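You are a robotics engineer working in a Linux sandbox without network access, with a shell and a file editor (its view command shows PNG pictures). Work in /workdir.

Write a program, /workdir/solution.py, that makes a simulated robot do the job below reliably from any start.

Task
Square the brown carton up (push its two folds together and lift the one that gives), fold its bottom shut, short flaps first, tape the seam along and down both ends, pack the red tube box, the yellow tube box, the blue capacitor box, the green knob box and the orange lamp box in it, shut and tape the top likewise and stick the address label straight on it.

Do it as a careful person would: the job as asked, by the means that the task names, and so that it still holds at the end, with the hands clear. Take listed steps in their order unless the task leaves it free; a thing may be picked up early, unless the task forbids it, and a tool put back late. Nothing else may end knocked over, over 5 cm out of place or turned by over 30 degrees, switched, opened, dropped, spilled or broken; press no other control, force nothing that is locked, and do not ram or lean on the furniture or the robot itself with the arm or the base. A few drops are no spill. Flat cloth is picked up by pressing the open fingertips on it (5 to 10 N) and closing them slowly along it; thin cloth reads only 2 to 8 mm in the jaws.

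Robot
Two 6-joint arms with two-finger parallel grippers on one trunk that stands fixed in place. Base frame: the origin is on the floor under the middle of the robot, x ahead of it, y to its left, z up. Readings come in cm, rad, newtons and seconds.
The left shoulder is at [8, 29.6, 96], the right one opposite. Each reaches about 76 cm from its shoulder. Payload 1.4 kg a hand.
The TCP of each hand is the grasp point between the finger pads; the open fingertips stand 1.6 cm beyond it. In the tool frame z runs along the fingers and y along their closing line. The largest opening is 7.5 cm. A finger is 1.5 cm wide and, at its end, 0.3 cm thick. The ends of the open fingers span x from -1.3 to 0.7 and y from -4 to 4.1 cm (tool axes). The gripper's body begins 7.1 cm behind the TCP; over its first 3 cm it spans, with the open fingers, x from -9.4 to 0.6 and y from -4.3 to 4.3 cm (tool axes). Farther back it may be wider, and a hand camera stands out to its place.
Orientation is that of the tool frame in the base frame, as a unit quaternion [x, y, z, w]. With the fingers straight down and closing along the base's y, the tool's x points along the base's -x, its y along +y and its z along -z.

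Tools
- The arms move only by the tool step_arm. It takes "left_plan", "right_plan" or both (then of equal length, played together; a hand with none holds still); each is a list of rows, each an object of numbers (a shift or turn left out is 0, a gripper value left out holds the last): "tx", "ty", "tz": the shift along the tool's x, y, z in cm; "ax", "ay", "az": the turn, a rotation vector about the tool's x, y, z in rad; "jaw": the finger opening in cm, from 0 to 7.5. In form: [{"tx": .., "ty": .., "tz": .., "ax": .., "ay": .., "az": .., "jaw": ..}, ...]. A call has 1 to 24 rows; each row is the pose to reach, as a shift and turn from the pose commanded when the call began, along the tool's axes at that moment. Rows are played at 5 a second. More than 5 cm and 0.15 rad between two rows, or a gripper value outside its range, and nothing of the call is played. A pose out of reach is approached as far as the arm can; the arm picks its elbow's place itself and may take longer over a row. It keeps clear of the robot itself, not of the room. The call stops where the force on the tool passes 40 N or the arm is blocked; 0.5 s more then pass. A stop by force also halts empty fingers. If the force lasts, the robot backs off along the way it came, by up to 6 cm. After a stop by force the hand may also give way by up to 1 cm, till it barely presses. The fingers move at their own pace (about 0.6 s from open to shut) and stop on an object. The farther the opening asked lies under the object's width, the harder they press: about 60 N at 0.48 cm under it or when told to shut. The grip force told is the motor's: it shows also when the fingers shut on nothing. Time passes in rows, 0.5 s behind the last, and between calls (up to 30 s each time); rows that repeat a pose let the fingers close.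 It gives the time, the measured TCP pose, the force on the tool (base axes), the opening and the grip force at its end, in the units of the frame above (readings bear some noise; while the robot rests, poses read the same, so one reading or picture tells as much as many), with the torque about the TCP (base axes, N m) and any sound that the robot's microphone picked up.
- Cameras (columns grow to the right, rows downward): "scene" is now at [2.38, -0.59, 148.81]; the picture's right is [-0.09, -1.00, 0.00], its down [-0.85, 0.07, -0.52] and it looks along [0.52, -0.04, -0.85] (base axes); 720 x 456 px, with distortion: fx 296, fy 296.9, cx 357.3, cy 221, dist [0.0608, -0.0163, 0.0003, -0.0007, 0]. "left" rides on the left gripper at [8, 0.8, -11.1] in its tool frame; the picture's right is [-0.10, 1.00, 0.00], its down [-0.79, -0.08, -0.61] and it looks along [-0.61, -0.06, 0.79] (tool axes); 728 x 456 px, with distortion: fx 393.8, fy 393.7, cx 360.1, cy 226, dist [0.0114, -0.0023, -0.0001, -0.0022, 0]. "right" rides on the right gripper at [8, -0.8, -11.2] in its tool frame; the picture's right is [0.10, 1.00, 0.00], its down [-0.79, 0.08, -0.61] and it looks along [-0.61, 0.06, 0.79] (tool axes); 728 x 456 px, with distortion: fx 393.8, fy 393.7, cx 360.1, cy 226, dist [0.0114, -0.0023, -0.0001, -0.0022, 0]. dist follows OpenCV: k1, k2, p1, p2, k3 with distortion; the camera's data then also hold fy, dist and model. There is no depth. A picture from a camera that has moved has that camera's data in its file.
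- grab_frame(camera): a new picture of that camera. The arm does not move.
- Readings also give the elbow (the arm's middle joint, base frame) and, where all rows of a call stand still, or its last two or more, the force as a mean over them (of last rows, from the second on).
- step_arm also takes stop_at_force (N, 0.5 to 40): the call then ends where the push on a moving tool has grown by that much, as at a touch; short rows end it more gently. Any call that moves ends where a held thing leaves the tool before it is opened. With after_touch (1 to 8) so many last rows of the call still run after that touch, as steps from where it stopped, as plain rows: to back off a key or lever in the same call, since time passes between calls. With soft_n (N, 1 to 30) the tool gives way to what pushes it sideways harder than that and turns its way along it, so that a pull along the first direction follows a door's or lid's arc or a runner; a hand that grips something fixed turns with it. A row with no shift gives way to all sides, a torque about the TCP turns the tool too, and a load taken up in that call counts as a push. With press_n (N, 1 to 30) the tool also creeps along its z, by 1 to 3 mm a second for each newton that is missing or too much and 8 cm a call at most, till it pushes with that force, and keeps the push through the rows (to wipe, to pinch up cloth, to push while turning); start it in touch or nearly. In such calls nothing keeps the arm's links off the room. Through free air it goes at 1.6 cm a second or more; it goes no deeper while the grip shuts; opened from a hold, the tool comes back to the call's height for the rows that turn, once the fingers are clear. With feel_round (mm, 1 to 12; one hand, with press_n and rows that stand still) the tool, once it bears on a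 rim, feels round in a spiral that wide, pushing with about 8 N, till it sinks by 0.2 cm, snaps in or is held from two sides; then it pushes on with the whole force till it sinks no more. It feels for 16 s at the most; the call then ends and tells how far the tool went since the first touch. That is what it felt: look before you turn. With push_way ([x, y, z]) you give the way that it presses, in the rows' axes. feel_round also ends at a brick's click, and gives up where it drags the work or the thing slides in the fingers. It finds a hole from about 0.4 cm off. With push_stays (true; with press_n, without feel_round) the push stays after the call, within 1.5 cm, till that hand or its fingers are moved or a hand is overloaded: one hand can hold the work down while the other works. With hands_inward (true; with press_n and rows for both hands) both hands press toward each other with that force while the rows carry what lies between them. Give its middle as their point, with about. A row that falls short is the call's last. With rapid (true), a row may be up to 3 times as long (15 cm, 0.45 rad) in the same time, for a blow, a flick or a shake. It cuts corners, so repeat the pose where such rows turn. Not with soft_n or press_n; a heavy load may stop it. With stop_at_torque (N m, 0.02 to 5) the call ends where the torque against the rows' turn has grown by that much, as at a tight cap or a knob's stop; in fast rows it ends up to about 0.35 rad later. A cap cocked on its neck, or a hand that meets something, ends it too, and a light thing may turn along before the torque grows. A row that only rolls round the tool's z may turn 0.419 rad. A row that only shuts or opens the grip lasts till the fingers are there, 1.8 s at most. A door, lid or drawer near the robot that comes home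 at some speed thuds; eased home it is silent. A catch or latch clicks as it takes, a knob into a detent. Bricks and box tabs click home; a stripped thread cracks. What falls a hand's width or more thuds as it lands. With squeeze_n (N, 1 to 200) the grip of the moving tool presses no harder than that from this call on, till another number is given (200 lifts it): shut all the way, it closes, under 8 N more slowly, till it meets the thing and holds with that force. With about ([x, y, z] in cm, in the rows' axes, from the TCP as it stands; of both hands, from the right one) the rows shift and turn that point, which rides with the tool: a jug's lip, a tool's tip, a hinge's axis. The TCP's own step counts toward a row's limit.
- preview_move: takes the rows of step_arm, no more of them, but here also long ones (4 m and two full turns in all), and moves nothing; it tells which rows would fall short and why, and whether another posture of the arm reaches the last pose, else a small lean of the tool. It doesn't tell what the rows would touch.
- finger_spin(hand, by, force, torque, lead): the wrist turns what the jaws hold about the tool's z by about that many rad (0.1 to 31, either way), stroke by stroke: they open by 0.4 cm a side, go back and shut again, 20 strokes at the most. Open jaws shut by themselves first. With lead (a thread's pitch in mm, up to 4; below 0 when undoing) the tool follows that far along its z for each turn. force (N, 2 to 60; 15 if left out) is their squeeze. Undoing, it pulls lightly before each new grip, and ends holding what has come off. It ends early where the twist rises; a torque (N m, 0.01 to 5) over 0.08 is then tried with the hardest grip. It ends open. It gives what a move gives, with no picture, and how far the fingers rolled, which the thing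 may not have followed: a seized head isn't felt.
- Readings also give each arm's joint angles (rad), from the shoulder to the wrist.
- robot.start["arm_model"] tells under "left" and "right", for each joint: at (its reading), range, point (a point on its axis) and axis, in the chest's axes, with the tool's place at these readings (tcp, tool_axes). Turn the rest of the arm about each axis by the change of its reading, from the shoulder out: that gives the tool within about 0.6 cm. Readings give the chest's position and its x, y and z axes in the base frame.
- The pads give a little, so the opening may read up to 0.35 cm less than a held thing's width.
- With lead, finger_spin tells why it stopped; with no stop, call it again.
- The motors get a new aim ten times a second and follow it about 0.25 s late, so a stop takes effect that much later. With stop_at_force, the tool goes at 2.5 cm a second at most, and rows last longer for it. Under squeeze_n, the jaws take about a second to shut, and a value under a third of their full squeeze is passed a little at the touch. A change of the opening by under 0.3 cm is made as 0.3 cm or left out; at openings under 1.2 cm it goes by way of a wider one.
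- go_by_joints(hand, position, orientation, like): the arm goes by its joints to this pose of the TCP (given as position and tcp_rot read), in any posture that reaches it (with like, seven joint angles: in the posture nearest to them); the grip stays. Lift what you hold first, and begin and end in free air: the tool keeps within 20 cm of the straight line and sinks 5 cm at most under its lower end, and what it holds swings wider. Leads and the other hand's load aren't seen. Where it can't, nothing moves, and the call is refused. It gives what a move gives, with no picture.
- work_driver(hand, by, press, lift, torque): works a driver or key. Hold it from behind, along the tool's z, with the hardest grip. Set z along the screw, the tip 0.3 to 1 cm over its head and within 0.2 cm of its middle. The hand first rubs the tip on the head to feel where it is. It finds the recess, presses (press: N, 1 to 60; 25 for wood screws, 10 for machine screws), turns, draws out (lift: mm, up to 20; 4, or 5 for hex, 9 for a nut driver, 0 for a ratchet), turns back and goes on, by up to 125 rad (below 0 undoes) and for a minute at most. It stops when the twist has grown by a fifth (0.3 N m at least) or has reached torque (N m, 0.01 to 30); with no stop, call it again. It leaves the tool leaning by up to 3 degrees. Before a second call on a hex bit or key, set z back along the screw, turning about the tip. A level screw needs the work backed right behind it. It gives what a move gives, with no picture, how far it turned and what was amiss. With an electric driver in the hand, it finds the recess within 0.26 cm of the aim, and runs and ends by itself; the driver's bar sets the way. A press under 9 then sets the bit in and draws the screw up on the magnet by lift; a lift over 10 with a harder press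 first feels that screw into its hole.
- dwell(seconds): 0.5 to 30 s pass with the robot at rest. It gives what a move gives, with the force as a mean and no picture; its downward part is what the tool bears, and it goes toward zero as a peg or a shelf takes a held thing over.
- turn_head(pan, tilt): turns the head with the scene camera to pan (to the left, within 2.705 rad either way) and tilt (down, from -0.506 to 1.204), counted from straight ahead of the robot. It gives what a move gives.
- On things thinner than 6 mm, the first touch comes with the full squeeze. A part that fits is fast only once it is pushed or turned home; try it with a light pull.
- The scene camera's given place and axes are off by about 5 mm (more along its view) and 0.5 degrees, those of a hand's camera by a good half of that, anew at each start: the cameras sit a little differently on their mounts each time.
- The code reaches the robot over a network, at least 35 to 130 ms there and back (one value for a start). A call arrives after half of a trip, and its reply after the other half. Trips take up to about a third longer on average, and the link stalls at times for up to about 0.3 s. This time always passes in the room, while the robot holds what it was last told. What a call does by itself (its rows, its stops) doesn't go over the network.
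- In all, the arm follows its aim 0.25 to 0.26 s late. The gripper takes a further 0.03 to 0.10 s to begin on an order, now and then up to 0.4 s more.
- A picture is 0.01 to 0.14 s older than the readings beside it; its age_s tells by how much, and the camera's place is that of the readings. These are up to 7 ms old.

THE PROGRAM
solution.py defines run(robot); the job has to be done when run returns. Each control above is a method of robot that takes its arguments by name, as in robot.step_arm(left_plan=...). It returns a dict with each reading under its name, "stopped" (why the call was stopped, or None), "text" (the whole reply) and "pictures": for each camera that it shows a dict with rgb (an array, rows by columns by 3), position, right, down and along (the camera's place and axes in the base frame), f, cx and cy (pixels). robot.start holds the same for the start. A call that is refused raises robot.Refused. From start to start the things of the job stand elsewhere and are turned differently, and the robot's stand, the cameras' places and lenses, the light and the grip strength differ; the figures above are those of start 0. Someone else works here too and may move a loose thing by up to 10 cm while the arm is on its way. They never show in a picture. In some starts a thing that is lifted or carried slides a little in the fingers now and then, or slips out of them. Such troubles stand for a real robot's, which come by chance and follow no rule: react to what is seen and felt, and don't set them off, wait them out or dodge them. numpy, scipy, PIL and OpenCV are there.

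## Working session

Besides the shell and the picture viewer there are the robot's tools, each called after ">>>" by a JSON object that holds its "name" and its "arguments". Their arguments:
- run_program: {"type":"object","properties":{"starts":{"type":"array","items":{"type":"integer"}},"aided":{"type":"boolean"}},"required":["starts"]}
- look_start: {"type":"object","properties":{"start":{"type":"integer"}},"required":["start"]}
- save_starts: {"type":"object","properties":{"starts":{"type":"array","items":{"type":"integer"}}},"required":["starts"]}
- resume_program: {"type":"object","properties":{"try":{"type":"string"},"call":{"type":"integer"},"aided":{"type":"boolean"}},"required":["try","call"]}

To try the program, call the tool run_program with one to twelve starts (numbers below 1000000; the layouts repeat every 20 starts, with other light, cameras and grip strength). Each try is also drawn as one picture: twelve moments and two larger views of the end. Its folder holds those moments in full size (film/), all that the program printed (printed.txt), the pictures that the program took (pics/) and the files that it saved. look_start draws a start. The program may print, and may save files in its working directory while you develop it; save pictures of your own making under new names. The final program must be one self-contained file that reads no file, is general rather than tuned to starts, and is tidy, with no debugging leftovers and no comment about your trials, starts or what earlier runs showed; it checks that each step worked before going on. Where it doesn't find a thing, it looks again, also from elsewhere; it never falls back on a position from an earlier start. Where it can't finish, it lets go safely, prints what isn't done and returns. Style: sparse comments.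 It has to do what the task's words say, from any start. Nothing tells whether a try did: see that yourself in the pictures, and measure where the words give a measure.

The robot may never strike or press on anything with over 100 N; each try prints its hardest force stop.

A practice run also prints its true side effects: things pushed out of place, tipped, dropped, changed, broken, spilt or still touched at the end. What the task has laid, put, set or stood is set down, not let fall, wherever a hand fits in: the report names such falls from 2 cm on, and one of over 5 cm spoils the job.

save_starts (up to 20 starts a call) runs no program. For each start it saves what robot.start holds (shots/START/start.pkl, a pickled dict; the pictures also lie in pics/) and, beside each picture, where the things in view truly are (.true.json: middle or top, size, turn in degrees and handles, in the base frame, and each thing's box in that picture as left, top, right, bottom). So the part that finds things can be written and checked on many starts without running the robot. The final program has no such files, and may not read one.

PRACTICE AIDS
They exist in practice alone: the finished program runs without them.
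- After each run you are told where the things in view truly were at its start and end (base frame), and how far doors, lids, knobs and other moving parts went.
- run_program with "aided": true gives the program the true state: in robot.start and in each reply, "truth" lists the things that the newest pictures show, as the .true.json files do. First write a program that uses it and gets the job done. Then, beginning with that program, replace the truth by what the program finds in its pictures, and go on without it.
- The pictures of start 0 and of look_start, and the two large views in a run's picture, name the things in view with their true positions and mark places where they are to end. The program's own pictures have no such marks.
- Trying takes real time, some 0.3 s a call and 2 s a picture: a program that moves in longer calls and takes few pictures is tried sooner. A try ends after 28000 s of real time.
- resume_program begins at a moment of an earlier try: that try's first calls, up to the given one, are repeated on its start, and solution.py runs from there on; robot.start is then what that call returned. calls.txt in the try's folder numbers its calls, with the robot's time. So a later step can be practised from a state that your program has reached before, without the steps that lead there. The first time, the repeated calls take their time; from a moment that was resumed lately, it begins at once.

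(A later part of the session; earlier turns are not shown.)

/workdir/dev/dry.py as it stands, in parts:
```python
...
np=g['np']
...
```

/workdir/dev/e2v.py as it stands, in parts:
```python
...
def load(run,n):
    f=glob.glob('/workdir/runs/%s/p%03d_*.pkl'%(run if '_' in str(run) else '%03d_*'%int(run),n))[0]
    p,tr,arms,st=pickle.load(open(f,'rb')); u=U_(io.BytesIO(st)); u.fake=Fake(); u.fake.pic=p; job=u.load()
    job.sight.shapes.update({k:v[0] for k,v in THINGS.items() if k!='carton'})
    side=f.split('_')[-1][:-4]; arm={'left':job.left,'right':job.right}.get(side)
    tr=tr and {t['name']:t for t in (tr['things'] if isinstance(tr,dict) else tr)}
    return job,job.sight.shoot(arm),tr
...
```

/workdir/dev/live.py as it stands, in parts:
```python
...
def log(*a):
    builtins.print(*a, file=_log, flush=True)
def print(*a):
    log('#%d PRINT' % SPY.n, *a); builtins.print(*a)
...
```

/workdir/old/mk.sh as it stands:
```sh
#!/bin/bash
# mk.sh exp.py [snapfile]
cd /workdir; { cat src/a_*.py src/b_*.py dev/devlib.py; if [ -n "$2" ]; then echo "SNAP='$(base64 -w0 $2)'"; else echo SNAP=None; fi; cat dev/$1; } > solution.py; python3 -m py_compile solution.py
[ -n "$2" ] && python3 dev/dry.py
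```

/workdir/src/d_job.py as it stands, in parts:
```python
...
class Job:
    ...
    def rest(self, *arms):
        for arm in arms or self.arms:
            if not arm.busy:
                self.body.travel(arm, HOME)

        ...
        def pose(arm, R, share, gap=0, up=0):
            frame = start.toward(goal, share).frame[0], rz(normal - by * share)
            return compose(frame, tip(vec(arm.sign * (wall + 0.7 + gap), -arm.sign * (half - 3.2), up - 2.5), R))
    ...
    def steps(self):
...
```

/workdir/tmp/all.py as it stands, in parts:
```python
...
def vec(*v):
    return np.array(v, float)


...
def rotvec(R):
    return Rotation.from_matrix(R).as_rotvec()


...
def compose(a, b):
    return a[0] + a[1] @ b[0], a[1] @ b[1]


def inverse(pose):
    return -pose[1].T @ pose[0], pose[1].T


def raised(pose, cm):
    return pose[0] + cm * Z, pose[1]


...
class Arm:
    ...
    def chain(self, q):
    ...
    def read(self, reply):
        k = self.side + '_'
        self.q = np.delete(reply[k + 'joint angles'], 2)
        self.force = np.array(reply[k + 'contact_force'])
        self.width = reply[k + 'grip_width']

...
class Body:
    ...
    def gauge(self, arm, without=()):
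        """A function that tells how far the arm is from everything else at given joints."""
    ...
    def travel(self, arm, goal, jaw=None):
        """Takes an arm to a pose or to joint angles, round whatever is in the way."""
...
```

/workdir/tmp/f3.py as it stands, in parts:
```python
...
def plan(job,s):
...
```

```bash
cd /workdir && cat dev/x3.py dev/live.py dev/mk.sh dev/w.sh dev/lg.sh; cat dev/e2v.py dev/snap.py
```

```text
def pack_pic(job, r, name):
    for arm in job.arms:
        if np.abs(arm.goal - HOME).max() > 0.2: pic(arm.side)
wrap_method(Job, 'pack_box', pack_pic)
wrap_method(Job, 'peel_label', lambda job, r: pic())
def true_roll(job, r, *legs):
    if legs[-1][1] > 5: return
    SPY.grab_frame(camera='scene'); t = SPY.seen; g, c, i = t.get('red tape gun'), t.get('brown carton'), t.get('brown carton inside')
    if not g or not c: return
    R = compose(job.right.pose(), inverse(job.grip))[1]
    a, b = unit(R @ vec(9.35, 1.73, 0)), unit(np.array(g['centre']) - g['handles'][0])
    P = g['centre'] + turn(np.cross(a, b)) @ R @ vec(14.15, -5.05, 0)
    yaw = job.carton.yaw + wrap(c['yaw'] + 90 - job.carton.yaw, 180); p = np.array(c['centre']); n = rz(c['yaw'] + 90) @ X
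    p = p + 8.6 * n * np.sign(n @ (job.carton.middle - p))
    log('      TRUE', rz(-yaw) @ (P - p - 5.05 * Z), true_carton(job.carton), angles())
wrap_method(Job, 'roll', true_roll)
class Spy2(Spy):
    def __getattr__(s, k):
        if k == 'go_by_joints': log('#%d REALIGN' % s.n, where(), *[np.degrees(a.q - a.goal) for a in s.body.arms])
        return Spy0(s, k)
Spy0 = Spy.__getattr__
Spy.__getattr__ = Spy2.__getattr__
GIVE_UP = True


# ---- dev harness
import pickle, builtins, base64, traceback, io, time, sys
np.set_printoptions(precision=1, suppress=True, linewidth=170)
_log = open('log.txt', 'w')
def log(*a):
    builtins.print(*a, file=_log, flush=True)
def print(*a):
    log('#%d PRINT' % SPY.n, *a); builtins.print(*a)
NAMES = {'gun': 'red tape gun', 'label': 'address label', 'red': 'red tube box', 'yellow': 'yellow tube box', 'blue': 'blue capacitor box', 'green': 'green knob box', 'orange': 'orange lamp box', 'carton': 'brown carton'}
SKIP = ('drive', 'track', 'glide', 'move', 'shift', 'travel', '<listcomp>', '<dictcomp>', '<genexpr>', '<lambda>', 'press', 'jaws', 'f', 'w', 'attempt', 'where', 'run', 'settle', 'wait')
def where():
    st = [x for x in traceback.extract_stack() if x.name in globals().get('KNOWN', ()) and x.name not in SKIP]
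    return '/'.join(x.name for x in st[-3:]) + ':%d' % st[-1].lineno if st else ''
KNOWN = set(dir(Job)) | set(dir(Body)) | set(dir(Sight))
_calls = open('where.txt', 'w')
class Spy:
    def __init__(s, robot, n=0):
        s.r, s.n, s.start, s.Refused = robot, n, robot.start, robot.Refused
        s.truth = {}; s.seen = {}; s.last = robot.start; s.eat(robot.start); s.body = None; s.heard = ''
    def eat(s, r):
        t = r.get('truth')
        if t:
            t = t['things'] if isinstance(t, dict) else t
            s.seen = {x['name']: x for x in t}; s.truth.update(s.seen)
    def __getattr__(s, k):
        if k.startswith('__'): raise AttributeError(k)
        def f(**kw):
            r = getattr(s.r, k)(**kw); s.n += 1; s.eat(r); w = where(); r0 = r
            if 'time_s' in r: s.last = r
            if r.get('stopped'): log('#%d STOP' % s.n, w, r['stopped'], '|', np.array(r['left_contact_force']), np.array(r['right_contact_force']))
            h = ' '.join(l for l in r.get('text', '').split('\n') if l.startswith('heard'))
            if h and 'roll' not in w: log('#%d' % s.n, w, h[:100])
            b = s.body
            if b:
                o = ''
                for a in b.arms:
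                    a.read(s.last); P1, R1 = a.target
                    o += ' %s %s e%s f%s w%.2f' % (a.side[0].upper(), a.tip, a.tip - P1 - TIP * R1[:, 2], a.force.round(), a.width)
                builtins.print(s.n, '%.0f' % s.last['time_s'], w, o, file=_calls, flush=True)
                if k == 'grab_frame':
                    p = r['pictures'][kw['camera']]
                    pickle.dump((p, r.get('truth'), {a.side: (a.q, (a.offset, a.bias), a.width) for a in b.arms}, state(False)), open('p%03d_%s.pkl' % (s.n, kw['camera']), 'wb'))
            return r
        return f
class P_(pickle.Pickler):
    def persistent_id(s, o):
        if isinstance(o, Spy): return 'spy'
        if isinstance(o, type) and globals().get(o.__name__) is o and o.__module__ == Job.__module__: return o.__name__
class U_(pickle.Unpickler):
    def persistent_load(s, k): return SPY if k == 'spy' else globals()[k]
def state(_=None):
    f = io.BytesIO(); P_(f, 2).dump(JOB); return f.getvalue()
def angles():
    return ' '.join('%s=%.0f' % (''.join(w[0] for w in n.split()[2:]), x['now']) for n, x in sorted(SPY.seen.items()) if 'now' in x and 'carton' in n)
def true_carton(g):
    t = SPY.seen; c = t.get('brown carton'); i = t.get('brown carton inside')
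    if not c: return ''
    yaw = g.yaw + wrap(c['yaw'] + 90 - g.yaw, 180); p = np.array(c['centre'])
    if g.stance == 'lying':
        a = t.get('brown carton left wall', t.get('brown carton back wall'))
        if a: yaw = g.yaw + wrap(np.degrees(np.arctan2(a['axis'][1], a['axis'][0])) - g.yaw, 180)
    elif g.stance != 'flat':
        n = rz(c['yaw'] + 90) @ X; p = np.array(i['top']) if i else p + 8.6 * n * np.sign(n @ (g.middle - p))
    return 'err %s z %.1f tilt %s' % (vec(g.x - p[0], g.y - p[1], g.yaw - yaw), p[2], c['tilt'])
def wrap_method(cls, name, after=None, before=None):
    old = getattr(cls, name)
    def w(self, *a, **k):
        if before: before(self, *a)
        r = old(self, *a, **k)
        if after: after(self, r, *a)
        return r
    setattr(cls, name, w)
def on_carton(s, r, view, g, *a):
    if g.stance == 'flat' and g.angle > 2 and r[1] < 0.66: return
    c = r[0]; log('#%d   carton' % SPY.n, c.stance, c.flaps if c.stance != 'flat' else c.angle, vec(c.x, c.y, c.yaw), 'moved', vec(c.x - g.x, c.y - g.y, c.yaw - g.yaw), '%.2f' % r[1], true_carton(c), angles())
def on_measure(s, r, name, view, reach=None):
    t = SPY.seen.get(NAMES.get(name)) or SPY.truth.get(NAMES.get(name)); (P, R), sc = r; e = ''
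    if t and name != 'carton':
        yaw = t['yaw'] + (0 if name == 'gun' else 90); T = np.array(t['centre']) + (rz(yaw) @ vec(3.8, 1.05, 0) if name == 'gun' else 0)
        e = np.r_[P - T, wrap(heading(R) - yaw, 360 if name == 'gun' else 180)]
    if view.arm or not reach and (sc < THINGS[name][3] + 0.1 or len(e) and np.abs(e[:3]).max() > 1):
        log('#%d   %s' % (SPY.n, name), view.camera.name, np.r_[P[:2], heading(R)], '%.2f' % sc, 'err', e, 'tilt', t and t.get('tilt'))
def on_grip(s, r, arm, grip):
    g, sc = r, float(r is not grip); t = SPY.seen.get('red tape gun'); e = ''
    if t:
        P, Q = compose(arm.pose(), inverse(g)); e = 'err %s %s' % (Q.T @ (P + Q @ vec(-3.8, -1.05, 0) - t['centre']), Q.T @ (np.array(t['handles'][0]) - P))
    log('#%d   grip' % SPY.n, g[0], 'turn', np.degrees(rotvec(g[1] @ grip[1].T)), '%.2f' % sc, e, 'w %.2f' % arm.width)
wrap_method(Sight, 'carton', on_carton); wrap_method(Sight, 'measure', on_measure); wrap_method(Sight, 'gun_grip', on_grip)
def on_roll(job, r, *legs):
    P = placed(inverse(job.carton.frame), compose(compose(job.right.pose(), inverse(job.grip)), (ROLLER, DOWN))[0]) - 0.2 * Z
    log('#%d   roller' % SPY.n, P, 'aim', np.array(legs[-1][:2]), 'f', (job.right.force @ rz(job.carton.yaw)).round(), job.body.heard.replace("heard: ", " "), "w %.2f" % job.right.width)
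wrap_method(Job, 'roll', on_roll)
def marker(name):
    def before(job, *a):
        log('#%d t=%.0f %s' % (SPY.n, SPY.last['time_s'], name), *[x if isinstance(x, str) else np.round(x, 1) for x in a if isinstance(x, (str, int, float))])
        if name in SNAPS: pickle.dump((SPY.n, SPY.truth, state()), open('snap_%03d_%s.pkl' % (SPY.n, name), 'wb'))
    wrap_method(Job, name, before=before)
SNAPS = 'park_gun square_up turn_bottom_up seal shut strip turn_round stand_upright pack pack_box return_gun stick_label'.split()
for _n in SNAPS + 'push_folds put_aside draw_out stroke slide spin tumble bend_short_flaps recover search'.split():
    if hasattr(Job, _n): marker(_n)
def pic(cam='scene'):
    SPY.grab_frame(camera=cam); log('#%d pic' % SPY.n, cam, angles())
def run(robot):
    global SPY, JOB
    SPY = Spy(robot); t0 = time.time()
    if SNAP:
        SPY.n, truth, st = pickle.loads(base64.b64decode(SNAP)); SPY.truth = {**truth, **SPY.truth}; JOB = U_(io.BytesIO(st)).load()
    else:
        body = Body(SPY); JOB = Job(body, Sight(body))
    SPY.body = JOB.body
    try:
        script(JOB)
        print('Done.')
    except (Failed, robot.Refused) as trouble:
        print('Stopped:', trouble); log(' | '.join('%s:%d' % (x.name, x.lineno) for x in traceback.extract_tb(trouble.__traceback__) if x.name not in SKIP))
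        pic()
        if GIVE_UP: JOB.give_up()
    except Exception:
        log(traceback.format_exc()); builtins.print('EXC')
    log('END #%d t=%.0f real %.0f' % (SPY.n, SPY.last['time_s'], time.time() - t0))
GIVE_UP = False
def script(job, first=0, last=99):
    for what, step in job.steps()[first:last]: step()
whole = script
def diag(tag, cam='scene'):
    b = JOB.body; SPY.grab_frame(camera=cam); o = ''
    for a in b.arms:
        P1, R1 = a.target; o += ' %s e%s f%s' % (a.side[0].upper(), a.tip - P1 - TIP * R1[:, 2], a.force.round())
    log('#%d' % SPY.n, tag, o, true_carton(JOB.carton), angles())
#!/bin/bash
# mk.sh [-f] | [script-lines|file.py [snapfile]]
cd /workdir
if [ "$1" == "-f" ]; then cat src/[a-e]_*.py > solution.py
else { cat src/[a-d]_*.py dev/live.py; if [ -n "$2" ]; then echo "SNAP='$(base64 -w0 $2)'"; else echo SNAP=None; fi
 if [ -f "$1" ]; then cat $1; elif [ -n "$1" ]; then echo "def script(job):"; echo "    $1"; fi; } > solution.py; fi
python3 -m py_compile solution.py
#!/bin/bash
# w.sh run_dir from to
sed -n "/^$2 /,/^$3 /p" /workdir/runs/$1/where.txt | sed -e 's/  */ /g' -e 's/\[ /[/g' -e 's/ \]/]/g' -e 's/-0\. /0 /g' -e 's/\. / /g' -e 's/\.\]/]/g' -e 's/ w0.00//g' -e 's/ [a-z_]*\/\([a-z_]*\/[a-z_]*:\)/ \1/' | if [ "$4" == L ]; then sed 's/ R .*//'; elif [ "$4" == R ]; then sed 's/ L .* R / R /'; else cat; fi
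#!/bin/bash
cd /workdir; for d in $(ls -d runs/$(ls runs | tail -1 | cut -c1-3)_*); do echo "== $d"; sed -e 's/  */ /g' -e 's/\[ /[/g' -e 's/ \]/]/g' $d/log.txt | cut -c1-220; done
"""offline access to pictures saved by the live harness"""
import glob,pickle,sys,io,os
exec(''.join(open(f).read() for f in sorted(glob.glob('/workdir/src/[a-d]_*.py'))))
np.set_printoptions(precision=2, suppress=True, linewidth=170)
class Fake:
    Refused=RuntimeError
    def grab_frame(s,camera): return {'pictures':{camera:s.pic}}
class U_(pickle.Unpickler):
    def persistent_load(s,k): return s.fake if k=='spy' else globals()[k]
def load(run,n):
    f=glob.glob('/workdir/runs/%s/p%03d_*.pkl'%(run if '_' in str(run) else '%03d_*'%int(run),n))[0]
    p,tr,arms,st=pickle.load(open(f,'rb')); u=U_(io.BytesIO(st)); u.fake=Fake(); u.fake.pic=p; job=u.load()
    job.sight.shapes.update({k:v[0] for k,v in THINGS.items() if k!='carton'})
    side=f.split('_')[-1][:-4]; arm={'left':job.left,'right':job.right}.get(side)
    tr=tr and {t['name']:t for t in (tr['things'] if isinstance(tr,dict) else tr)}
    return job,job.sight.shoot(arm),tr
def bgr(v,shade=True):
    im=np.ascontiguousarray(v.rgb[:,:,::-1]).copy()
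    if shade: im[v.clear==0]=im[v.clear==0]*0.7+np.array([60,0,0])
    return im
def draw(im,v,shape,pose,col=(0,255,0)):
    for t,c in shape:
        p,n,_=v.outline(placed(pose,c),160)
        for u in v.pixels(p): cv2.circle(im,tuple(np.int32(u+.5)),1,col,-1)
    return im
def sheet(ims,cols,name='/workdir/tmp/o.png',k=1):
    h,w=max(i.shape[0] for i in ims),max(i.shape[1] for i in ims)
    ims=[np.pad(i if i.ndim==3 else np.repeat(np.uint8(i*255)[...,None],3,2),((0,h-i.shape[0]),(0,w-i.shape[1]),(0,0))) for i in ims]
    ims+=[ims[0]*0]*(-len(ims)%cols)
    cv2.imwrite(name,cv2.resize(np.vstack([np.hstack(ims[i:i+cols]) for i in range(0,len(ims),cols)]),None,fx=k,fy=k,interpolation=cv2.INTER_AREA if k<1 else cv2.INTER_CUBIC))
def vortho(v,O,A,B,ra,rb,s=30,g=1):
    a=np.arange(ra[0],ra[1],1/s); b=np.arange(rb[1],rb[0],-1/s)
    uv=v.pixels(np.array(O)+a[None,:,None]*np.array(A)+b[:,None,None]*np.array(B)).astype(np.float32)
    im=cv2.remap(np.ascontiguousarray(v.rgb[:,:,::-1]),uv[...,0],uv[...,1],cv2.INTER_CUBIC); im=(255*(im/255.)**0.7).astype(np.uint8)
    for x in range(int(ra[0]),int(ra[1]),g):
        for y in range(int(rb[0]),int(rb[1])+1,g): cv2.circle(im,(int((x-ra[0])*s),int((rb[1]-y)*s)),3 if x%(5*g)==0 and y%(5*g)==0 else 1,(0,0,255) if x==y==0 else (255,255,0),-1)
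    return im
def truegun(tr):
    t=tr['red tape gun']; R=rz(t['yaw']); return np.array(t['centre'])+R@vec(3.8,1.05,0),R
import sys,pickle,glob
f=glob.glob('/workdir/runs/%s/p%03d_*.pkl'%(sys.argv[1],int(sys.argv[2])))[0]
p,tr,arms,st=pickle.load(open(f,'rb'))
pickle.dump((int(sys.argv[2]),{},st),open('/workdir/tmp/snap.pkl','wb'))
```

```bash
cd /workdir; ls runs | tail -20
```

```text
074_start0
074_start11
074_start15
074_start18
074_start3
074_start8
075_start18
076_start0
076_start1
076_start11
076_start13
076_start14
076_start15
076_start16
076_start17
076_start18
076_start2
076_start7
076_start8
077_start14
```

```bash
cd /workdir && grep -n "REALIGN" runs/076_start17/log.txt | sed -e 's/  */ /g' | cut -c1-170; ls runs/076_start17 | head -20; ls runs/076_start17 | wc -l; head -c 1500 runs/076_start17/calls.txt
```

```text
1:#5 REALIGN survey/rest/realign:412 [-0.1 -1.1 0.1 -0.3 0.5 -0.5] [ 0.4 -1. -0.7 0.3 1. -0.2]
13:#145 REALIGN look/rest/realign:412 [ 0. -1.4 0.3 -0.5 -0.5 0.6] [ 0.2 -1.2 -0.5 -0.1 -0.2 0.6]
20:#153 REALIGN draw_out/stroke/realign:412 [-0.1 1.7 -4.6 1.9 -0.4 -0.5] [-0.2 -1.2 -0.7 -0.2 -0.6 0.7]
46:#324 REALIGN recover/rest/realign:412 [0.1 0.2 0.1 1.7 0.4 1. ] [-0.1 -1.2 -0.5 0.1 0.6 -0.1]
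78:#454 REALIGN tried/tumble/realign:412 [-0.4 0.1 1.3 -0.2 1.9 1.5] [ 0. -1.1 -0.1 -0.3 0.7 0.4]
103:#607 REALIGN look/rest/realign:412 [-0.2 -1. -0.3 -0.1 0.6 0.4] [ 0.1 -1.2 -0.3 -0.1 0.3 -0.2]
120:#684 REALIGN strip/rest/realign:412 [-15.1 -9.5 5.7 -4.6 -15.2 1.6] [ 0.1 0.9 -1. 0.3 -0.2 1. ]
129:#729 REALIGN look/rest/realign:412 [ 0.1 -1.3 -0.2 -0.4 0.6 0.3] [-0.1 -0.4 -0.1 0. -0.5 -0.6]
calls.txt
film
film.png
log.txt
p007_scene.pkl
p011_left.pkl
p014_left.pkl
p016_left.pkl
p019_left.pkl
p022_left.pkl
p025_left.pkl
p031_right.pkl
p034_right.pkl
p036_right.pkl
p039_right.pkl
p042_right.pkl
p045_right.pkl
p052_right.pkl
p072_right.pkl
p079_scene.pkl
123
1 1.2 s turn_head
2 6.7 s step_arm
3 8.6 s step_arm
4 14.0 s step_arm
5 15.9 s step_arm
6 16.7 s go_by_joints
7 16.8 s grab_frame
8 18.2 s step_arm
9 23.9 s step_arm
10 26.7 s step_arm
11 26.8 s grab_frame
12 32.2 s step_arm
13 35.6 s step_arm
14 35.7 s grab_frame
15 40.4 s step_arm
16 40.5 s grab_frame
17 45.9 s step_arm
18 49.4 s step_arm
19 49.5 s grab_frame
20 54.9 s step_arm
21 56.5 s step_arm
22 56.6 s grab_frame
23 62.5 s step_arm
24 64.2 s step_arm
25 64.3 s grab_frame
26 69.8 s step_arm
27 71.2 s step_arm
28 72.4 s step_arm
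29 77.8 s step_arm
30 79.2 s step_arm
31 79.3 s grab_frame
32 84.8 s step_arm
33 88.2 s step_arm
34 88.3 s grab_frame
35 92.9 s step_arm
36 93.0 s grab_frame
37 98.5 s step_arm
38 101.9 s step_arm
39 102.0 s grab_frame
40 107.7 s step_arm
41 109.5 s step_arm
42 109.6 s grab_frame
43 115.1 s step_arm
44 116.9 s step_arm
45 117.0 s grab_frame
46 122.5 s step_arm
47 123.9 s step_arm
48 140.7 s step_arm
49 146.1 s step_arm
50 147.6 s step_arm
51 148.6 s step_arm
52 148.7 s grab_frame
53 150.5 s step_arm
54 151.3 s step_arm
55 152.2 s step_arm
56 153.8 s step_arm
57 154.8 s step_arm
58 157.0 s step_arm
59 161.2 s step_arm
60 163.0 s step_arm
61 163.8 s step_arm
62 164.6 s step_arm
63 166.2 s step_arm
64 167.1 s step_arm
65 168.1 s step_arm
66 169.9 s step_arm
67 171.0 s step_arm
68 176.4 s step_arm
69 181.8 s step_arm
70 183.2 s step_arm
71 184.2 s step_arm
72 184.3 s grab_frame
73 186.2 s step_arm
74 187.1 s step_arm
75 187.9 s step_arm
76 189.5 s ste
```

```bash
cd /workdir && cat runs/077_start14/log.txt | cut -c1-600; cat dev/x6.py
```

```text
11 None time_s: 31.4
left_position: [50.77, 7.64, 83.07]
left_tcp_rot: [0.449, 0.859, -0.131, 0.21]
left_contact_force: [-9.9, 3.3, 0.6]
left_moment: [0.0, -0.08, 0.13]
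left_grip_width: 0.0
left_finger_force: 34.6
left_joint angles: [0.408, 0.757, 0.0, 1.405, 0.564, 1.283, -0.494]
left_elbow: [24.5, 22.01, 115.19]
right_position: [28.8, -8.09, 83.17]
right_tcp_rot: [0.22, 0.913, 0.117, 0.324]
right_contact_force: [-1.5, -6.1, 0.7]
right_moment: [0.14, 0.27, 0.23]
right_grip_width: 0.0
right_finger_force: 39.2
right_joint angles: [0.888, 0.012, 0.0, 2.585, 0.0, 2.042, 1.227]
right_elbow: [7.47, -28.19, 122.39]
right hand out of reach, approached as far as the arm can: row 6 (row 6: the arm would meet
12 None time_s: 32.2
left_position: [50.73, 7.63, 83.06]
left_tcp_rot: [0.451, 0.857, -0.132, 0.209]
left_contact_force: [-9.8, 4.0, -0.5]
left_mean force: [-9.98, 2.58, 0.04]
left_moment: [0.02, -0.06, 0.13]
left_grip_width: 0.0
left_finger_force: 34.2
left_joint angles: [0.408, 0.757, 0.0, 1.405, 0.565, 1.279, -0.499]
left_elbow: [24.5, 22.01, 115.19]
right_position: [28.8, -8.14, 83.16]
right_tcp_rot: [0.222, 0.912, 0.116, 0.324]
right_contact_force: [-0.7, -5.8, 1.8]
right_mean force: [-1.11, -5.99, 1.27]
right_moment: [0.12, 0.23, 0.24]
right_grip_width: 0.0
right_finger_force: 39.2
right_joint angles: [0.888, 0.012, 0.0, 2.583, 0.003, 2.044, 1.23]
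right_elbow: [7.47, -28.19, 122.39]
left joint
dict_keys(['stopped', 'text', 'time_s', 'left_position', 'left_tcp_rot', 'left_contact_force', 'left_mean force', 'left_moment', 'left_grip_width', 'left_finger_force', 'left_joint angles', 'left_elbow', 'right_position', 'right_tcp_rot', 'right_contact_force', 'right_mean force', 'right_moment', 'right_grip_width', 'right_finger_force', 'right_joint angles', 'right_elbow', "left joints allow a turn about the tool's z of", "right joints allow a turn about the tool's z of", 'chest position', 'chest axes', 'head pan, tilt', 'pictures'])
Traceback (most recent call last):
  File "solution.py", line 1850, in run
    script(JOB)
    ~~~~~~^^^^^
  File "solution.py", line 1881, in script
    pic()
    ~~~^^
  File "solution.py", line 1840, in pic
    SPY.grab_frame(camera=cam); log('#%d pic' % SPY.n, cam, angles())
    ~~~~~~~~~~~~~~^^^^^^^^^^^^
  File "solution.py", line 1780, in f
    pickle.dump((p, r.get('truth'), {a.side: (a.q, (a.offset, a.bias), a.width) for a in b.arms}, state(False)), open('p%03d_%s.pkl' % (s.n, kw['camera']), 'wb'))
                                                                                                  ~~~~~^^^^^^^
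  File "solution.py", line 1790, in state
    f = io.BytesIO(); P_(f, 2).dump(JOB); return f.getvalue()
                      ~~~~~~~~~~~~~^^^^^
AttributeError: Can't get local object 'script.<locals>.note'

END #13 t=32 real 18
Q=np.array([[[0.7482, 0.1837, 2.0938, 0.6398, 2.0216, 1.0456], [0.1178, 0.5471, 1.6418, 0.6941, 0.9084, -0.6127]], [[0.7482, 0.2068, 2.1214, 0.589, 2.0216, 1.0456], [0.1178, 0.5657, 1.6657, 0.6516, 0.9084, -0.6127]], [[0.7482, 0.2324, 2.1468, 0.538, 2.0216, 1.0456], [0.1178, 0.5861, 1.6873, 0.6096, 0.9084, -0.6127]], [[0.7482, 0.2603, 2.1699, 0.4869, 2.0216, 1.0456], [0.1178, 0.6082, 1.7064, 0.5684, 0.9084, -0.6127]], [[0.7424, 0.2794, 2.1446, 0.4904, 2.0201, 1.0393], [0.1261, 0.5894, 1.7384, 0.549, 0.9104, -0.6026]], [[0.7367, 0.2986, 2.1188, 0.4943, 2.0186, 1.0332], [0.1345, 0.5709, 1.7697, 0.5299, 0.9125, -0.5923]], [[0.7313, 0.3176, 2.0927, 0.4988, 2.0172, 1.0274], [0.1432, 0.5527, 1.8004, 0.511, 0.9148, -0.5817]], [[0.726, 0.3367, 2.0661, 0.5039, 2.0158, 1.0218], [0.1521, 0.5346, 1.8305, 0.4923, 0.9171, -0.5709]], [[0.6994, 0.3321, 2.0765, 0.46, 1.9916, 0.9325], [0.1527, 0.4883, 1.9092, 0.418, 0.9337, -0.501]], [[0.6732, 0.3306, 2.0826, 0.4203, 1.9646, 0.8457], [0.1553, 0.4432, 1.9849, 0.3462, 0.9533, -0.4307]], [[0.6476, 0.3322, 2.0844, 0.3852, 1.9352, 0.7617], [0.1602, 0.3992, 2.0576, 0.2772, 0.9761, -0.3598]], [[0.6229, 0.3366, 2.0819, 0.3548, 1.9037, 0.6804], [0.1676, 0.3563, 2.1272, 0.2114, 1.0021, -0.2886]], [[0.5992, 0.3438, 2.0753, 0.3292, 1.8707, 0.6019], [0.1776, 0.3145, 2.1938, 0.1489, 1.0315, -0.217]], [[0.5766, 0.3535, 2.0648, 0.3084, 1.8364, 0.5262], [0.1906, 0.2739, 2.2572, 0.0902, 1.0646, -0.1449]], [[0.5553, 0.3655, 2.0503, 0.2923, 1.8013, 0.4531], [0.2069, 0.2345, 2.3172, 0.0357, 1.1014, -0.0724]], [[0.5354, 0.3796, 2.0322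, 0.2808, 1.7656, 0.3826], [0.2267, 0.1964, 2.3737, -0.0143, 1.1422, 0.0006]], [[0.5169, 0.3957, 2.0106, 0.2738, 1.7296, 0.3143], [0.2503, 0.1597, 2.4265, -0.0594, 1.187, 0.0743]], [[0.4999, 0.4135, 1.9856, 0.2711, 1.6935, 0.2483], [0.2779, 0.1246, 2.4751, -0.0991, 1.2361, 0.1488]], [[0.4844, 0.4329, 1.9575, 0.2726, 1.6577, 0.1841], [0.3098, 0.0915, 2.5193, -0.133, 1.2893, 0.2243]], [[0.4705, 0.4538, 1.9263, 0.278, 1.6223, 0.1218], [0.346, 0.0606, 2.5587, -0.1607, 1.3467, 0.301]], [[0.4581, 0.4761, 1.8923, 0.2873, 1.5873, 0.061], [0.3866, 0.0325, 2.5928, -0.1816, 1.4082, 0.3791]], [[0.4472, 0.4995, 1.8554, 0.3002, 1.5531, 0.0016], [0.4315, 0.0076, 2.6213, -0.1955, 1.4733, 0.459]], [[0.4377, 0.5241, 1.816, 0.3166, 1.5195, -0.0566], [0.4804, -0.0133, 2.6435, -0.202, 1.5415, 0.541]], [[0.4297, 0.5498, 1.7739, 0.3363, 1.4869, -0.1137], [0.5327, -0.0297, 2.6593, -0.2007, 1.6121, 0.6252]], [[0.423, 0.5765, 1.7294, 0.3593, 1.4551, -0.1698], [0.5877, -0.0409, 2.668, -0.1914, 1.6842, 0.7121]], [[0.4176, 0.6042, 1.6824, 0.3854, 1.4244, -0.2252], [0.6445, -0.0462, 2.6694, -0.174, 1.7565, 0.8018]], [[0.4135, 0.6329, 1.633, 0.4144, 1.3946, -0.28], [0.702, -0.0454, 2.6632, -0.1481, 1.8278, 0.8946]], [[0.4106, 0.6626, 1.5812, 0.4465, 1.3659, -0.3342], [0.7593, -0.0381, 2.6493, -0.1139, 1.8967, 0.9907]], [[0.4088, 0.6933, 1.5268, 0.4814, 1.3383, -0.3881], [0.8151, -0.0242, 2.6277, -0.0711, 1.9618, 1.0899]], [[0.408, 0.7251, 1.4698, 0.5192, 1.3118, -0.4416], [0.8685, -0.004, 2.5985, -0.0201, 2.022, 1.1922]], [[0.4083, 0.758, 1.41, 0.5599, 1.2865, -0.4949], [0.9187, 0.0221, 2.5619, 0.0388, 2.0764, 1.2973]], [[0.4096, 0.7922, 1.3473, 0.6035, 1.2623, -0.548], [0.9652, 0.0539, 2.5182, 0.1051, 2.1241, 1.4046]], [[0.4117, 0.8279, 1.2812, 0.6502, 1.2393, -0.6011], [1.0076, 0.0905, 2.468, 0.1778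, 2.1649, 1.5134]], [[0.4147, 0.8652, 1.2114, 0.7002, 1.2175, -0.6541], [1.0456, 0.1315, 2.4118, 0.256, 2.1984, 1.6229]], [[0.4185, 0.9046, 1.137, 0.7536, 1.1968, -0.7072], [1.0792, 0.1762, 2.3501, 0.3384, 2.2249, 1.732]], [[0.423, 0.9465, 1.0572, 0.811, 1.1775, -0.7603], [1.1086, 0.2239, 2.2836, 0.4238, 2.2446, 1.8397]], [[0.4099, 0.9506, 1.0491, 0.8201, 1.1728, -0.7736], [1.1092, 0.2021, 2.3116, 0.418, 2.2447, 1.8404]], [[0.3969, 0.9552, 1.0399, 0.8296, 1.1683, -0.7868], [1.1098, 0.1802, 2.3393, 0.4127, 2.2448, 1.8412]], [[0.3838, 0.9603, 1.0298, 0.8397, 1.1638, -0.8001], [1.1104, 0.1579, 2.3667, 0.4081, 2.2449, 1.842]], [[0.3838, 0.9499, 0.9991, 0.8809, 1.1638, -0.8001], [1.1104, 0.123, 2.3443, 0.4654, 2.2449, 1.842]], [[0.3838, 0.9421, 0.9637, 0.9241, 1.1638, -0.8001], [1.1104, 0.091, 2.3196, 0.5221, 2.2449, 1.842]], [[0.3838, 0.9371, 0.9232, 0.9696, 1.1638, -0.8001], [1.1104, 0.0619, 2.2926, 0.5782, 2.2449, 1.842]], [[0.3838, 0.9355, 0.8766, 1.0178, 1.1638, -0.8001], [1.1104, 0.0358, 2.2633, 0.6336, 2.2449, 1.842]]])

def script(job):
    b=job.body; job.rest()
    old=b.note
    def note(r):
        log(SPY.n, r['stopped'], r['text'][:700]); return old(r)
    for arm,q in zip(b.arms,Q[24]): b.travel(arm,q,jaw=0)
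    b.note=note
    b.drive({arm:[arm.command(q) for q in Q[25:,k]] for k,arm in enumerate(b.arms)})
    b.drive({arm:[arm.command(Q[-1,k])] for k,arm in enumerate(b.arms)})
    log(SPY.last.keys())
    pic()
```

```bash
cd /workdir && dev/w.sh 076_start17 668 690 | cut -c1-200; sed -n 108,128p runs/076_start17/log.txt | sed -e 's/  */ /g' | cut -c1-220; sed -n '668,690p' runs/076_start17/calls.txt
```

```text
668 1720 tried/strip:1625 L [33.5 1.8 84.4] e[-0.1 0.2 -0.2] f[1 -1 12] R [50.8 -29.4 95.6] e[4.1 -5.8 -3.1] f[8 -2 -3] w2.18
669 1723 tried/strip:1625 L [33.5 1.8 84.4] e[-0.1 0.2 -0.2] f[1 -1 12] R [46.6 -23.2 98.9] e[0 0.4 0.3] f[6 -1 -4] w2.18
670 1723 gun_grip/shoot:726 L [33.5 1.8 84.4] e[-0.1 0.2 -0.2] f[1 -1 12] R [46.6 -23.2 98.9] e[0 0.4 0.3] f[6 -1 -4] w2.18
671 1724 strip/hold:1524 L [33.5 1.8 84.4] e[-0.1 0.2 -0.2] f[2 0 12] R [46.6 -23.2 98.9] e[0 0.4 0.3] f[7 -1 -4] w2.18
672 1726 tried/strip:1630 L [33.5 1.8 84.5] e[-0.1 0.2 -0.2] f[2 -1 12] R [45.1 -18.7 97.9] e[0 0.1 -0.3] f[0 0 -0] w2.18
673 1727 tried/strip:1631 L [33.5 1.8 84.5] e[-0.1 0.2 -0.2] f[2 -1 12] R [45.1 -18.8 98.2] e[-0.1 0 -0] f[-1 0 -10] w2.18
674 1728 tried/strip:1631 L [33.5 1.8 84.5] e[-0.1 0.2 -0.2] f[1 0 12] R [45 -18.6 97.8] e[-0.1 0.2 -0.5] f[-6 -2 -6] w2.18
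675 1732 strip/roll:1616 L [33.4 1.8 84.5] e[-0.1 0.2 -0.2] f[2 1 13] R [44.8 -17.1 102.2] e[0.1 0.2 0.7] f[3 -8 -10] w2.18
676 1732 tried/strip:1632 L [33.4 1.8 84.5] e[-0.1 0.2 -0.2] f[2 1 13] R [44.8 -17.1 102.2] e[0.1 0.2 0.7] f[3 -8 -10] w2.18
677 1738 strip/roll:1616 L [33.4 1.8 84.4] e[-0.1 0.2 -0.2] f[3 -1 12] R [43.5 -12.8 104.1] e[0.2 0 -0.2] f[1 0 9] w2.18
678 1738 tried/strip:1635 L [33.4 1.8 84.4] e[-0.1 0.2 -0.2] f[3 -1 12] R [43.5 -12.8 104.1] e[0.2 0 -0.2] f[1 0 9] w2.18
679 1742 strip/roll:1616 L [33.4 1.8 84.4] e[-0.1 0.2 -0.2] f[1 -1 12] R [39.9 -1.1 104.3] e[0.2 0.4 0] f[0 -5 4] w2.18
680 1742 tried/strip:1639 L [33.4 1.8 84.4] e[-0.1 0.2 -0.2] f[1 -1 12] R [39.9 -1.1 104.3] e[0.2 0.4 0] f[0 -5 4] w2.18
681 1743 strip/let_go:1534 L [33.9 1.4 86.4] e[0.4 -0.2 1.7] f[2 0 -1] R [39.9 -1.2 104.2] e[0.2 0.3 -0] f[-1 -6 4] w2.18
682 1744 strip/let_go:1535 L [33.3 4 92.1] e[0.6 -0.5 3.4] f[3 -2 -4] R [39.8 -1.1 104.3] e[0.2 0.4 0] f[-1 -5 4] w2.18
683 1750 strip/rest:867 L [45.1 16.2 106.7] e[6.9 -13.7 -10.5] f[0 -1 -5] R [39.8 -1.1 104.3] e[0.2 0.4 0] f[-1 -4 4] w2.18
684 1754 strip/rest:867 L [35.3 32.6 119.4] e[-3 2.7 2.3] f[1 -3 -5] R [39.8 -1 104.2] e[0.1 0.5 -0.1] f[0 -5 5] w2.18
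685 1755 rest/realign:412 L [37.8 29.8 117.9] e[-0.5 -0.1 0.7] f[-1 2 -5] R [39.8 -1 104.3] e[0.2 0.5 0] f[0 -5 4] w2.18
686 1760 strip/roll:1616 L [37.7 30.4 117.8] e[-0.6 0.5 0.6] f[-1 2 -6] R [44.2 -16 115.3] e[0.1 -0.4 0.5] f[-1 1 -9] w2.18
687 1766 strip/lay_gun:1568 L [37.7 30.4 117.9] e[-0.6 0.5 0.7] f[-2 0 -4] R [52.9 -32 101.4] e[7.8 26 18.5] f[-10 2 -9] w2.18
688 1771 strip/lay_gun:1568 L [37.7 30.4 117.9] e[-0.6 0.5 0.8] f[-1 3 -4] R [49 -52.4 87.7] e[4 5.6 4.8] f[-11 8 -7] w2.18
689 1774 strip/lay_gun:1568 L [37.7 30.4 118] e[-0.6 0.5 0.9] f[0 1 -4] R [44.9 -58.1 83.1] e[-0.1 -0.1 0.2] f[-11 11 -5] w2.18
690 1775 strip/lay_gun:1571 L [37.7 30.4 118] e[-0.6 0.5 0.8] f[0 1 -4] R [45.1 -58.3 76.8] e[0 -0.3 0.4] f[1 -1 -1] w2.18
#609 t=1562 slide
#622 carton upright 2 [38.3 -3.1 15.5] moved [-1.2 -0.1 -3.5] 0.78 err [-0. 0.5 -1.5] z 74.8 tilt 90 btf=-1 ftf=-0 ltf=60 lw=88 rtf=68 rw=88
#654 carton upright 0 [38.2 -3.5 17.7] moved [-0.1 -0.4 2.2] 0.71 err [-0.1 0.5 -0.3] z 79.2 tilt 90 btf=90 bw=92 fbf=90 ftf=90 lbf=90 ltf=90 lw=88 rbf=90 rtf=90 rw=88
#654 t=1685 strip 8.5
#660 gun right [ 47.4 -50.8 53.7] 0.61 err [-0.4 -0.7 0. -0.3] tilt 0
#670 grip [-7.9 -2.8 -0.5] turn [ 0. -0.7 0. ] 1.00 err [-0.6 0.1 0.4] [-12.5 -2.8 -0.4] w 2.18
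#675 roller [ 0.5 -13. -0.8] aim [-13.4 -1.5] f [ 0. -9. -10.] rip, snap, rip, rip w 2.18
 TRUE [ 0.8 -13.2 -0.9] err [ 0. 0.4 -0.3] z 79.2 tilt 90 btf=90 bw=92 fbf=90 ftf=90 lbf=90 ltf=90 lw=88 rtf=90 rw=88
#677 roller [ 0.1 -10.6 1. ] aim [-10.3 1.2] f [ 1. -1. 9.] rip w 2.18
 TRUE [ 0.7 -10.2 1.4] err [ 0. 0.4 -0.3] z 79.2 tilt 90 btf=90 bw=92 fbf=90 ftf=90 lbf=90 ltf=90 lw=88 rtf=90 rw=88
#679 roller [0.3 0.6 1.2] aim [0. 1.2] f [-2. -5. 4.] rip, rip, rip w 2.18
 TRUE [1.1 0.5 1.4] err [ 0. 0.4 -0.3] z 79.2 tilt 90 btf=90 bw=92 fbf=90 ftf=90 lbf=90 ltf=90 lw=88 rtf=90 rw=88
#684 REALIGN strip/rest/realign:412 [-15.1 -9.5 5.7 -4.6 -15.2 1.6] [ 0.1 0.9 -1. 0.3 -0.2 1. ]
#686 roller [ 0.3 -10.6 12.4] aim [-10 12] f [-1. 1. -9.] rip, snap w 2.18
#702 carton upright 0 [38.1 -3.5 18.9] moved [-0.1 0.1 1.2] 0.93 err [-0.1 0.5 0.9] z 79.2 tilt 90 ftf=90 ltf=90 lw=88 rtf=90
#702 t=1800 turn_round 19
#702 t=1800 spin 182.9
#712 carton upright 0 [ 39.6 -2. -26.5] moved [ 0.4 -0.1 1.5] 0.88 err [-0. 0.2 0.5] z 79.2 tilt 90 btf=90 ltf=90 lw=88 rtf=90
#712 t=1833 spin 137.5
#722 carton upright 0 [ 40.6 0.3 -116.6] moved [0.1 0.3 1.4] 0.91 err [-0.1 0. 0.4] z 79.2 tilt 90 btf=90 ftf=90 ltf=90
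#722 t=1873 spin 47.4
668 1719.8 s step_arm
669 1722.9 s step_arm
670 1723.0 s grab_frame
671 1724.2 s step_arm
672 1726.3 s step_arm
673 1727.1 s step_arm
674 1727.9 s step_arm
675 1732.4 s step_arm
676 1732.5 s grab_frame
677 1737.7 s step_arm
678 1737.8 s grab_frame
679 1741.8 s step_arm
680 1742.0 s grab_frame
681 1743.2 s step_arm
682 1744.4 s step_arm
683 1749.8 s step_arm
684 1754.4 s step_arm
685 1755.4 s go_by_joints
686 1760.4 s step_arm
687 1765.8 s step_arm
688 1771.3 s step_arm
689 1773.5 s step_arm
690 1775.3 s step_arm
```

```bash
cd /workdir && cat > tmp/q1.py <<'E'
exec(open('dev/e2v.py').read())
for run,n in (('076_start17',670),('076_start17',676)):
    job,v,tr=load(run,n)
    for a in job.arms:
        print(n,a.side,'aim',np.round(a.aim,4).tolist(),'goal',np.round(a.goal,4).tolist(),'q',a.q, a.chain(a.aim)[0])
E
python3 tmp/q1.py
```

```text
670 left aim [0.408, 0.643, 2.6878, -1.0314, 0.8737, 1.2286] goal [0.4146, 0.5657, 2.6405, -1.2204, 0.835, 1.2196] q [ 0.41  0.58  2.65 -1.24  0.84  1.26] [29.13  4.87 79.18]
670 right aim [0.0772, -0.2443, 2.5182, -0.5646, 1.33, -0.1176] goal [0.0706, -0.199, 2.526, -0.4577, 1.3537, -0.0906] q [ 0.07 -0.2   2.52 -0.45  1.32 -0.09] [ 46.67 -23.37 102.76]
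676 left aim [0.408, 0.6647, 2.7006, -0.951, 0.897, 1.2243] goal [0.4146, 0.5657, 2.6405, -1.2204, 0.835, 1.2196] q [ 0.41  0.58  2.65 -1.24  0.83  1.26] [27.62  5.79 77.25]
676 right aim [0.4015, -0.3389, 2.4001, -0.3891, 1.5198, 0.0821] goal [0.3606, -0.2867, 2.4542, -0.2937, 1.6572, -0.0978] q [ 0.36 -0.29  2.45 -0.3   1.65 -0.09] [ 43.37 -12.82 107.87]
```

```bash
cd /workdir && cat > dev/x7.py <<'E'
def prev(job, arm, qs):
    start = inverse(arm.chain(arm.aim)[:2]); plan = []
    for q in qs:
        P, R = compose(start, arm.chain(q)[:2])
        plan.append(dict(zip(('tx', 'ty', 'tz', 'ax', 'ay', 'az'), np.r_[P, rotvec(R)].tolist())))
    r = SPY.r.preview_move(**{arm.side + '_plan': plan})
    log(r['text'][:900])
def script(job):
    b = job.body; job.rest()
    g = vec(0.4146, 0.5657, 2.6405, -1.2204, 0.835, 1.2196)
    a13 = vec(0.408, 0.643, 2.6878, -1.0314, 0.8737, 1.2286); a18 = vec(0.408, 0.6647, 2.7006, -0.951, 0.897, 1.2243)
    L = job.left
    b.travel(L, raised(L.pose(g), 6), jaw=0)
    prev(job, L, [g] + steps(g, a13, 4) + steps(a13, a18, 5) + steps(a18, 2 * a18 - a13, 3))
    for q in (g, a13, a18): log(L.chain(q)[0], L.chain(q)[2], b.gauge(L, ['table'])(q))
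E
dev/mk.sh dev/x7.py
```

```text
(no output)
```

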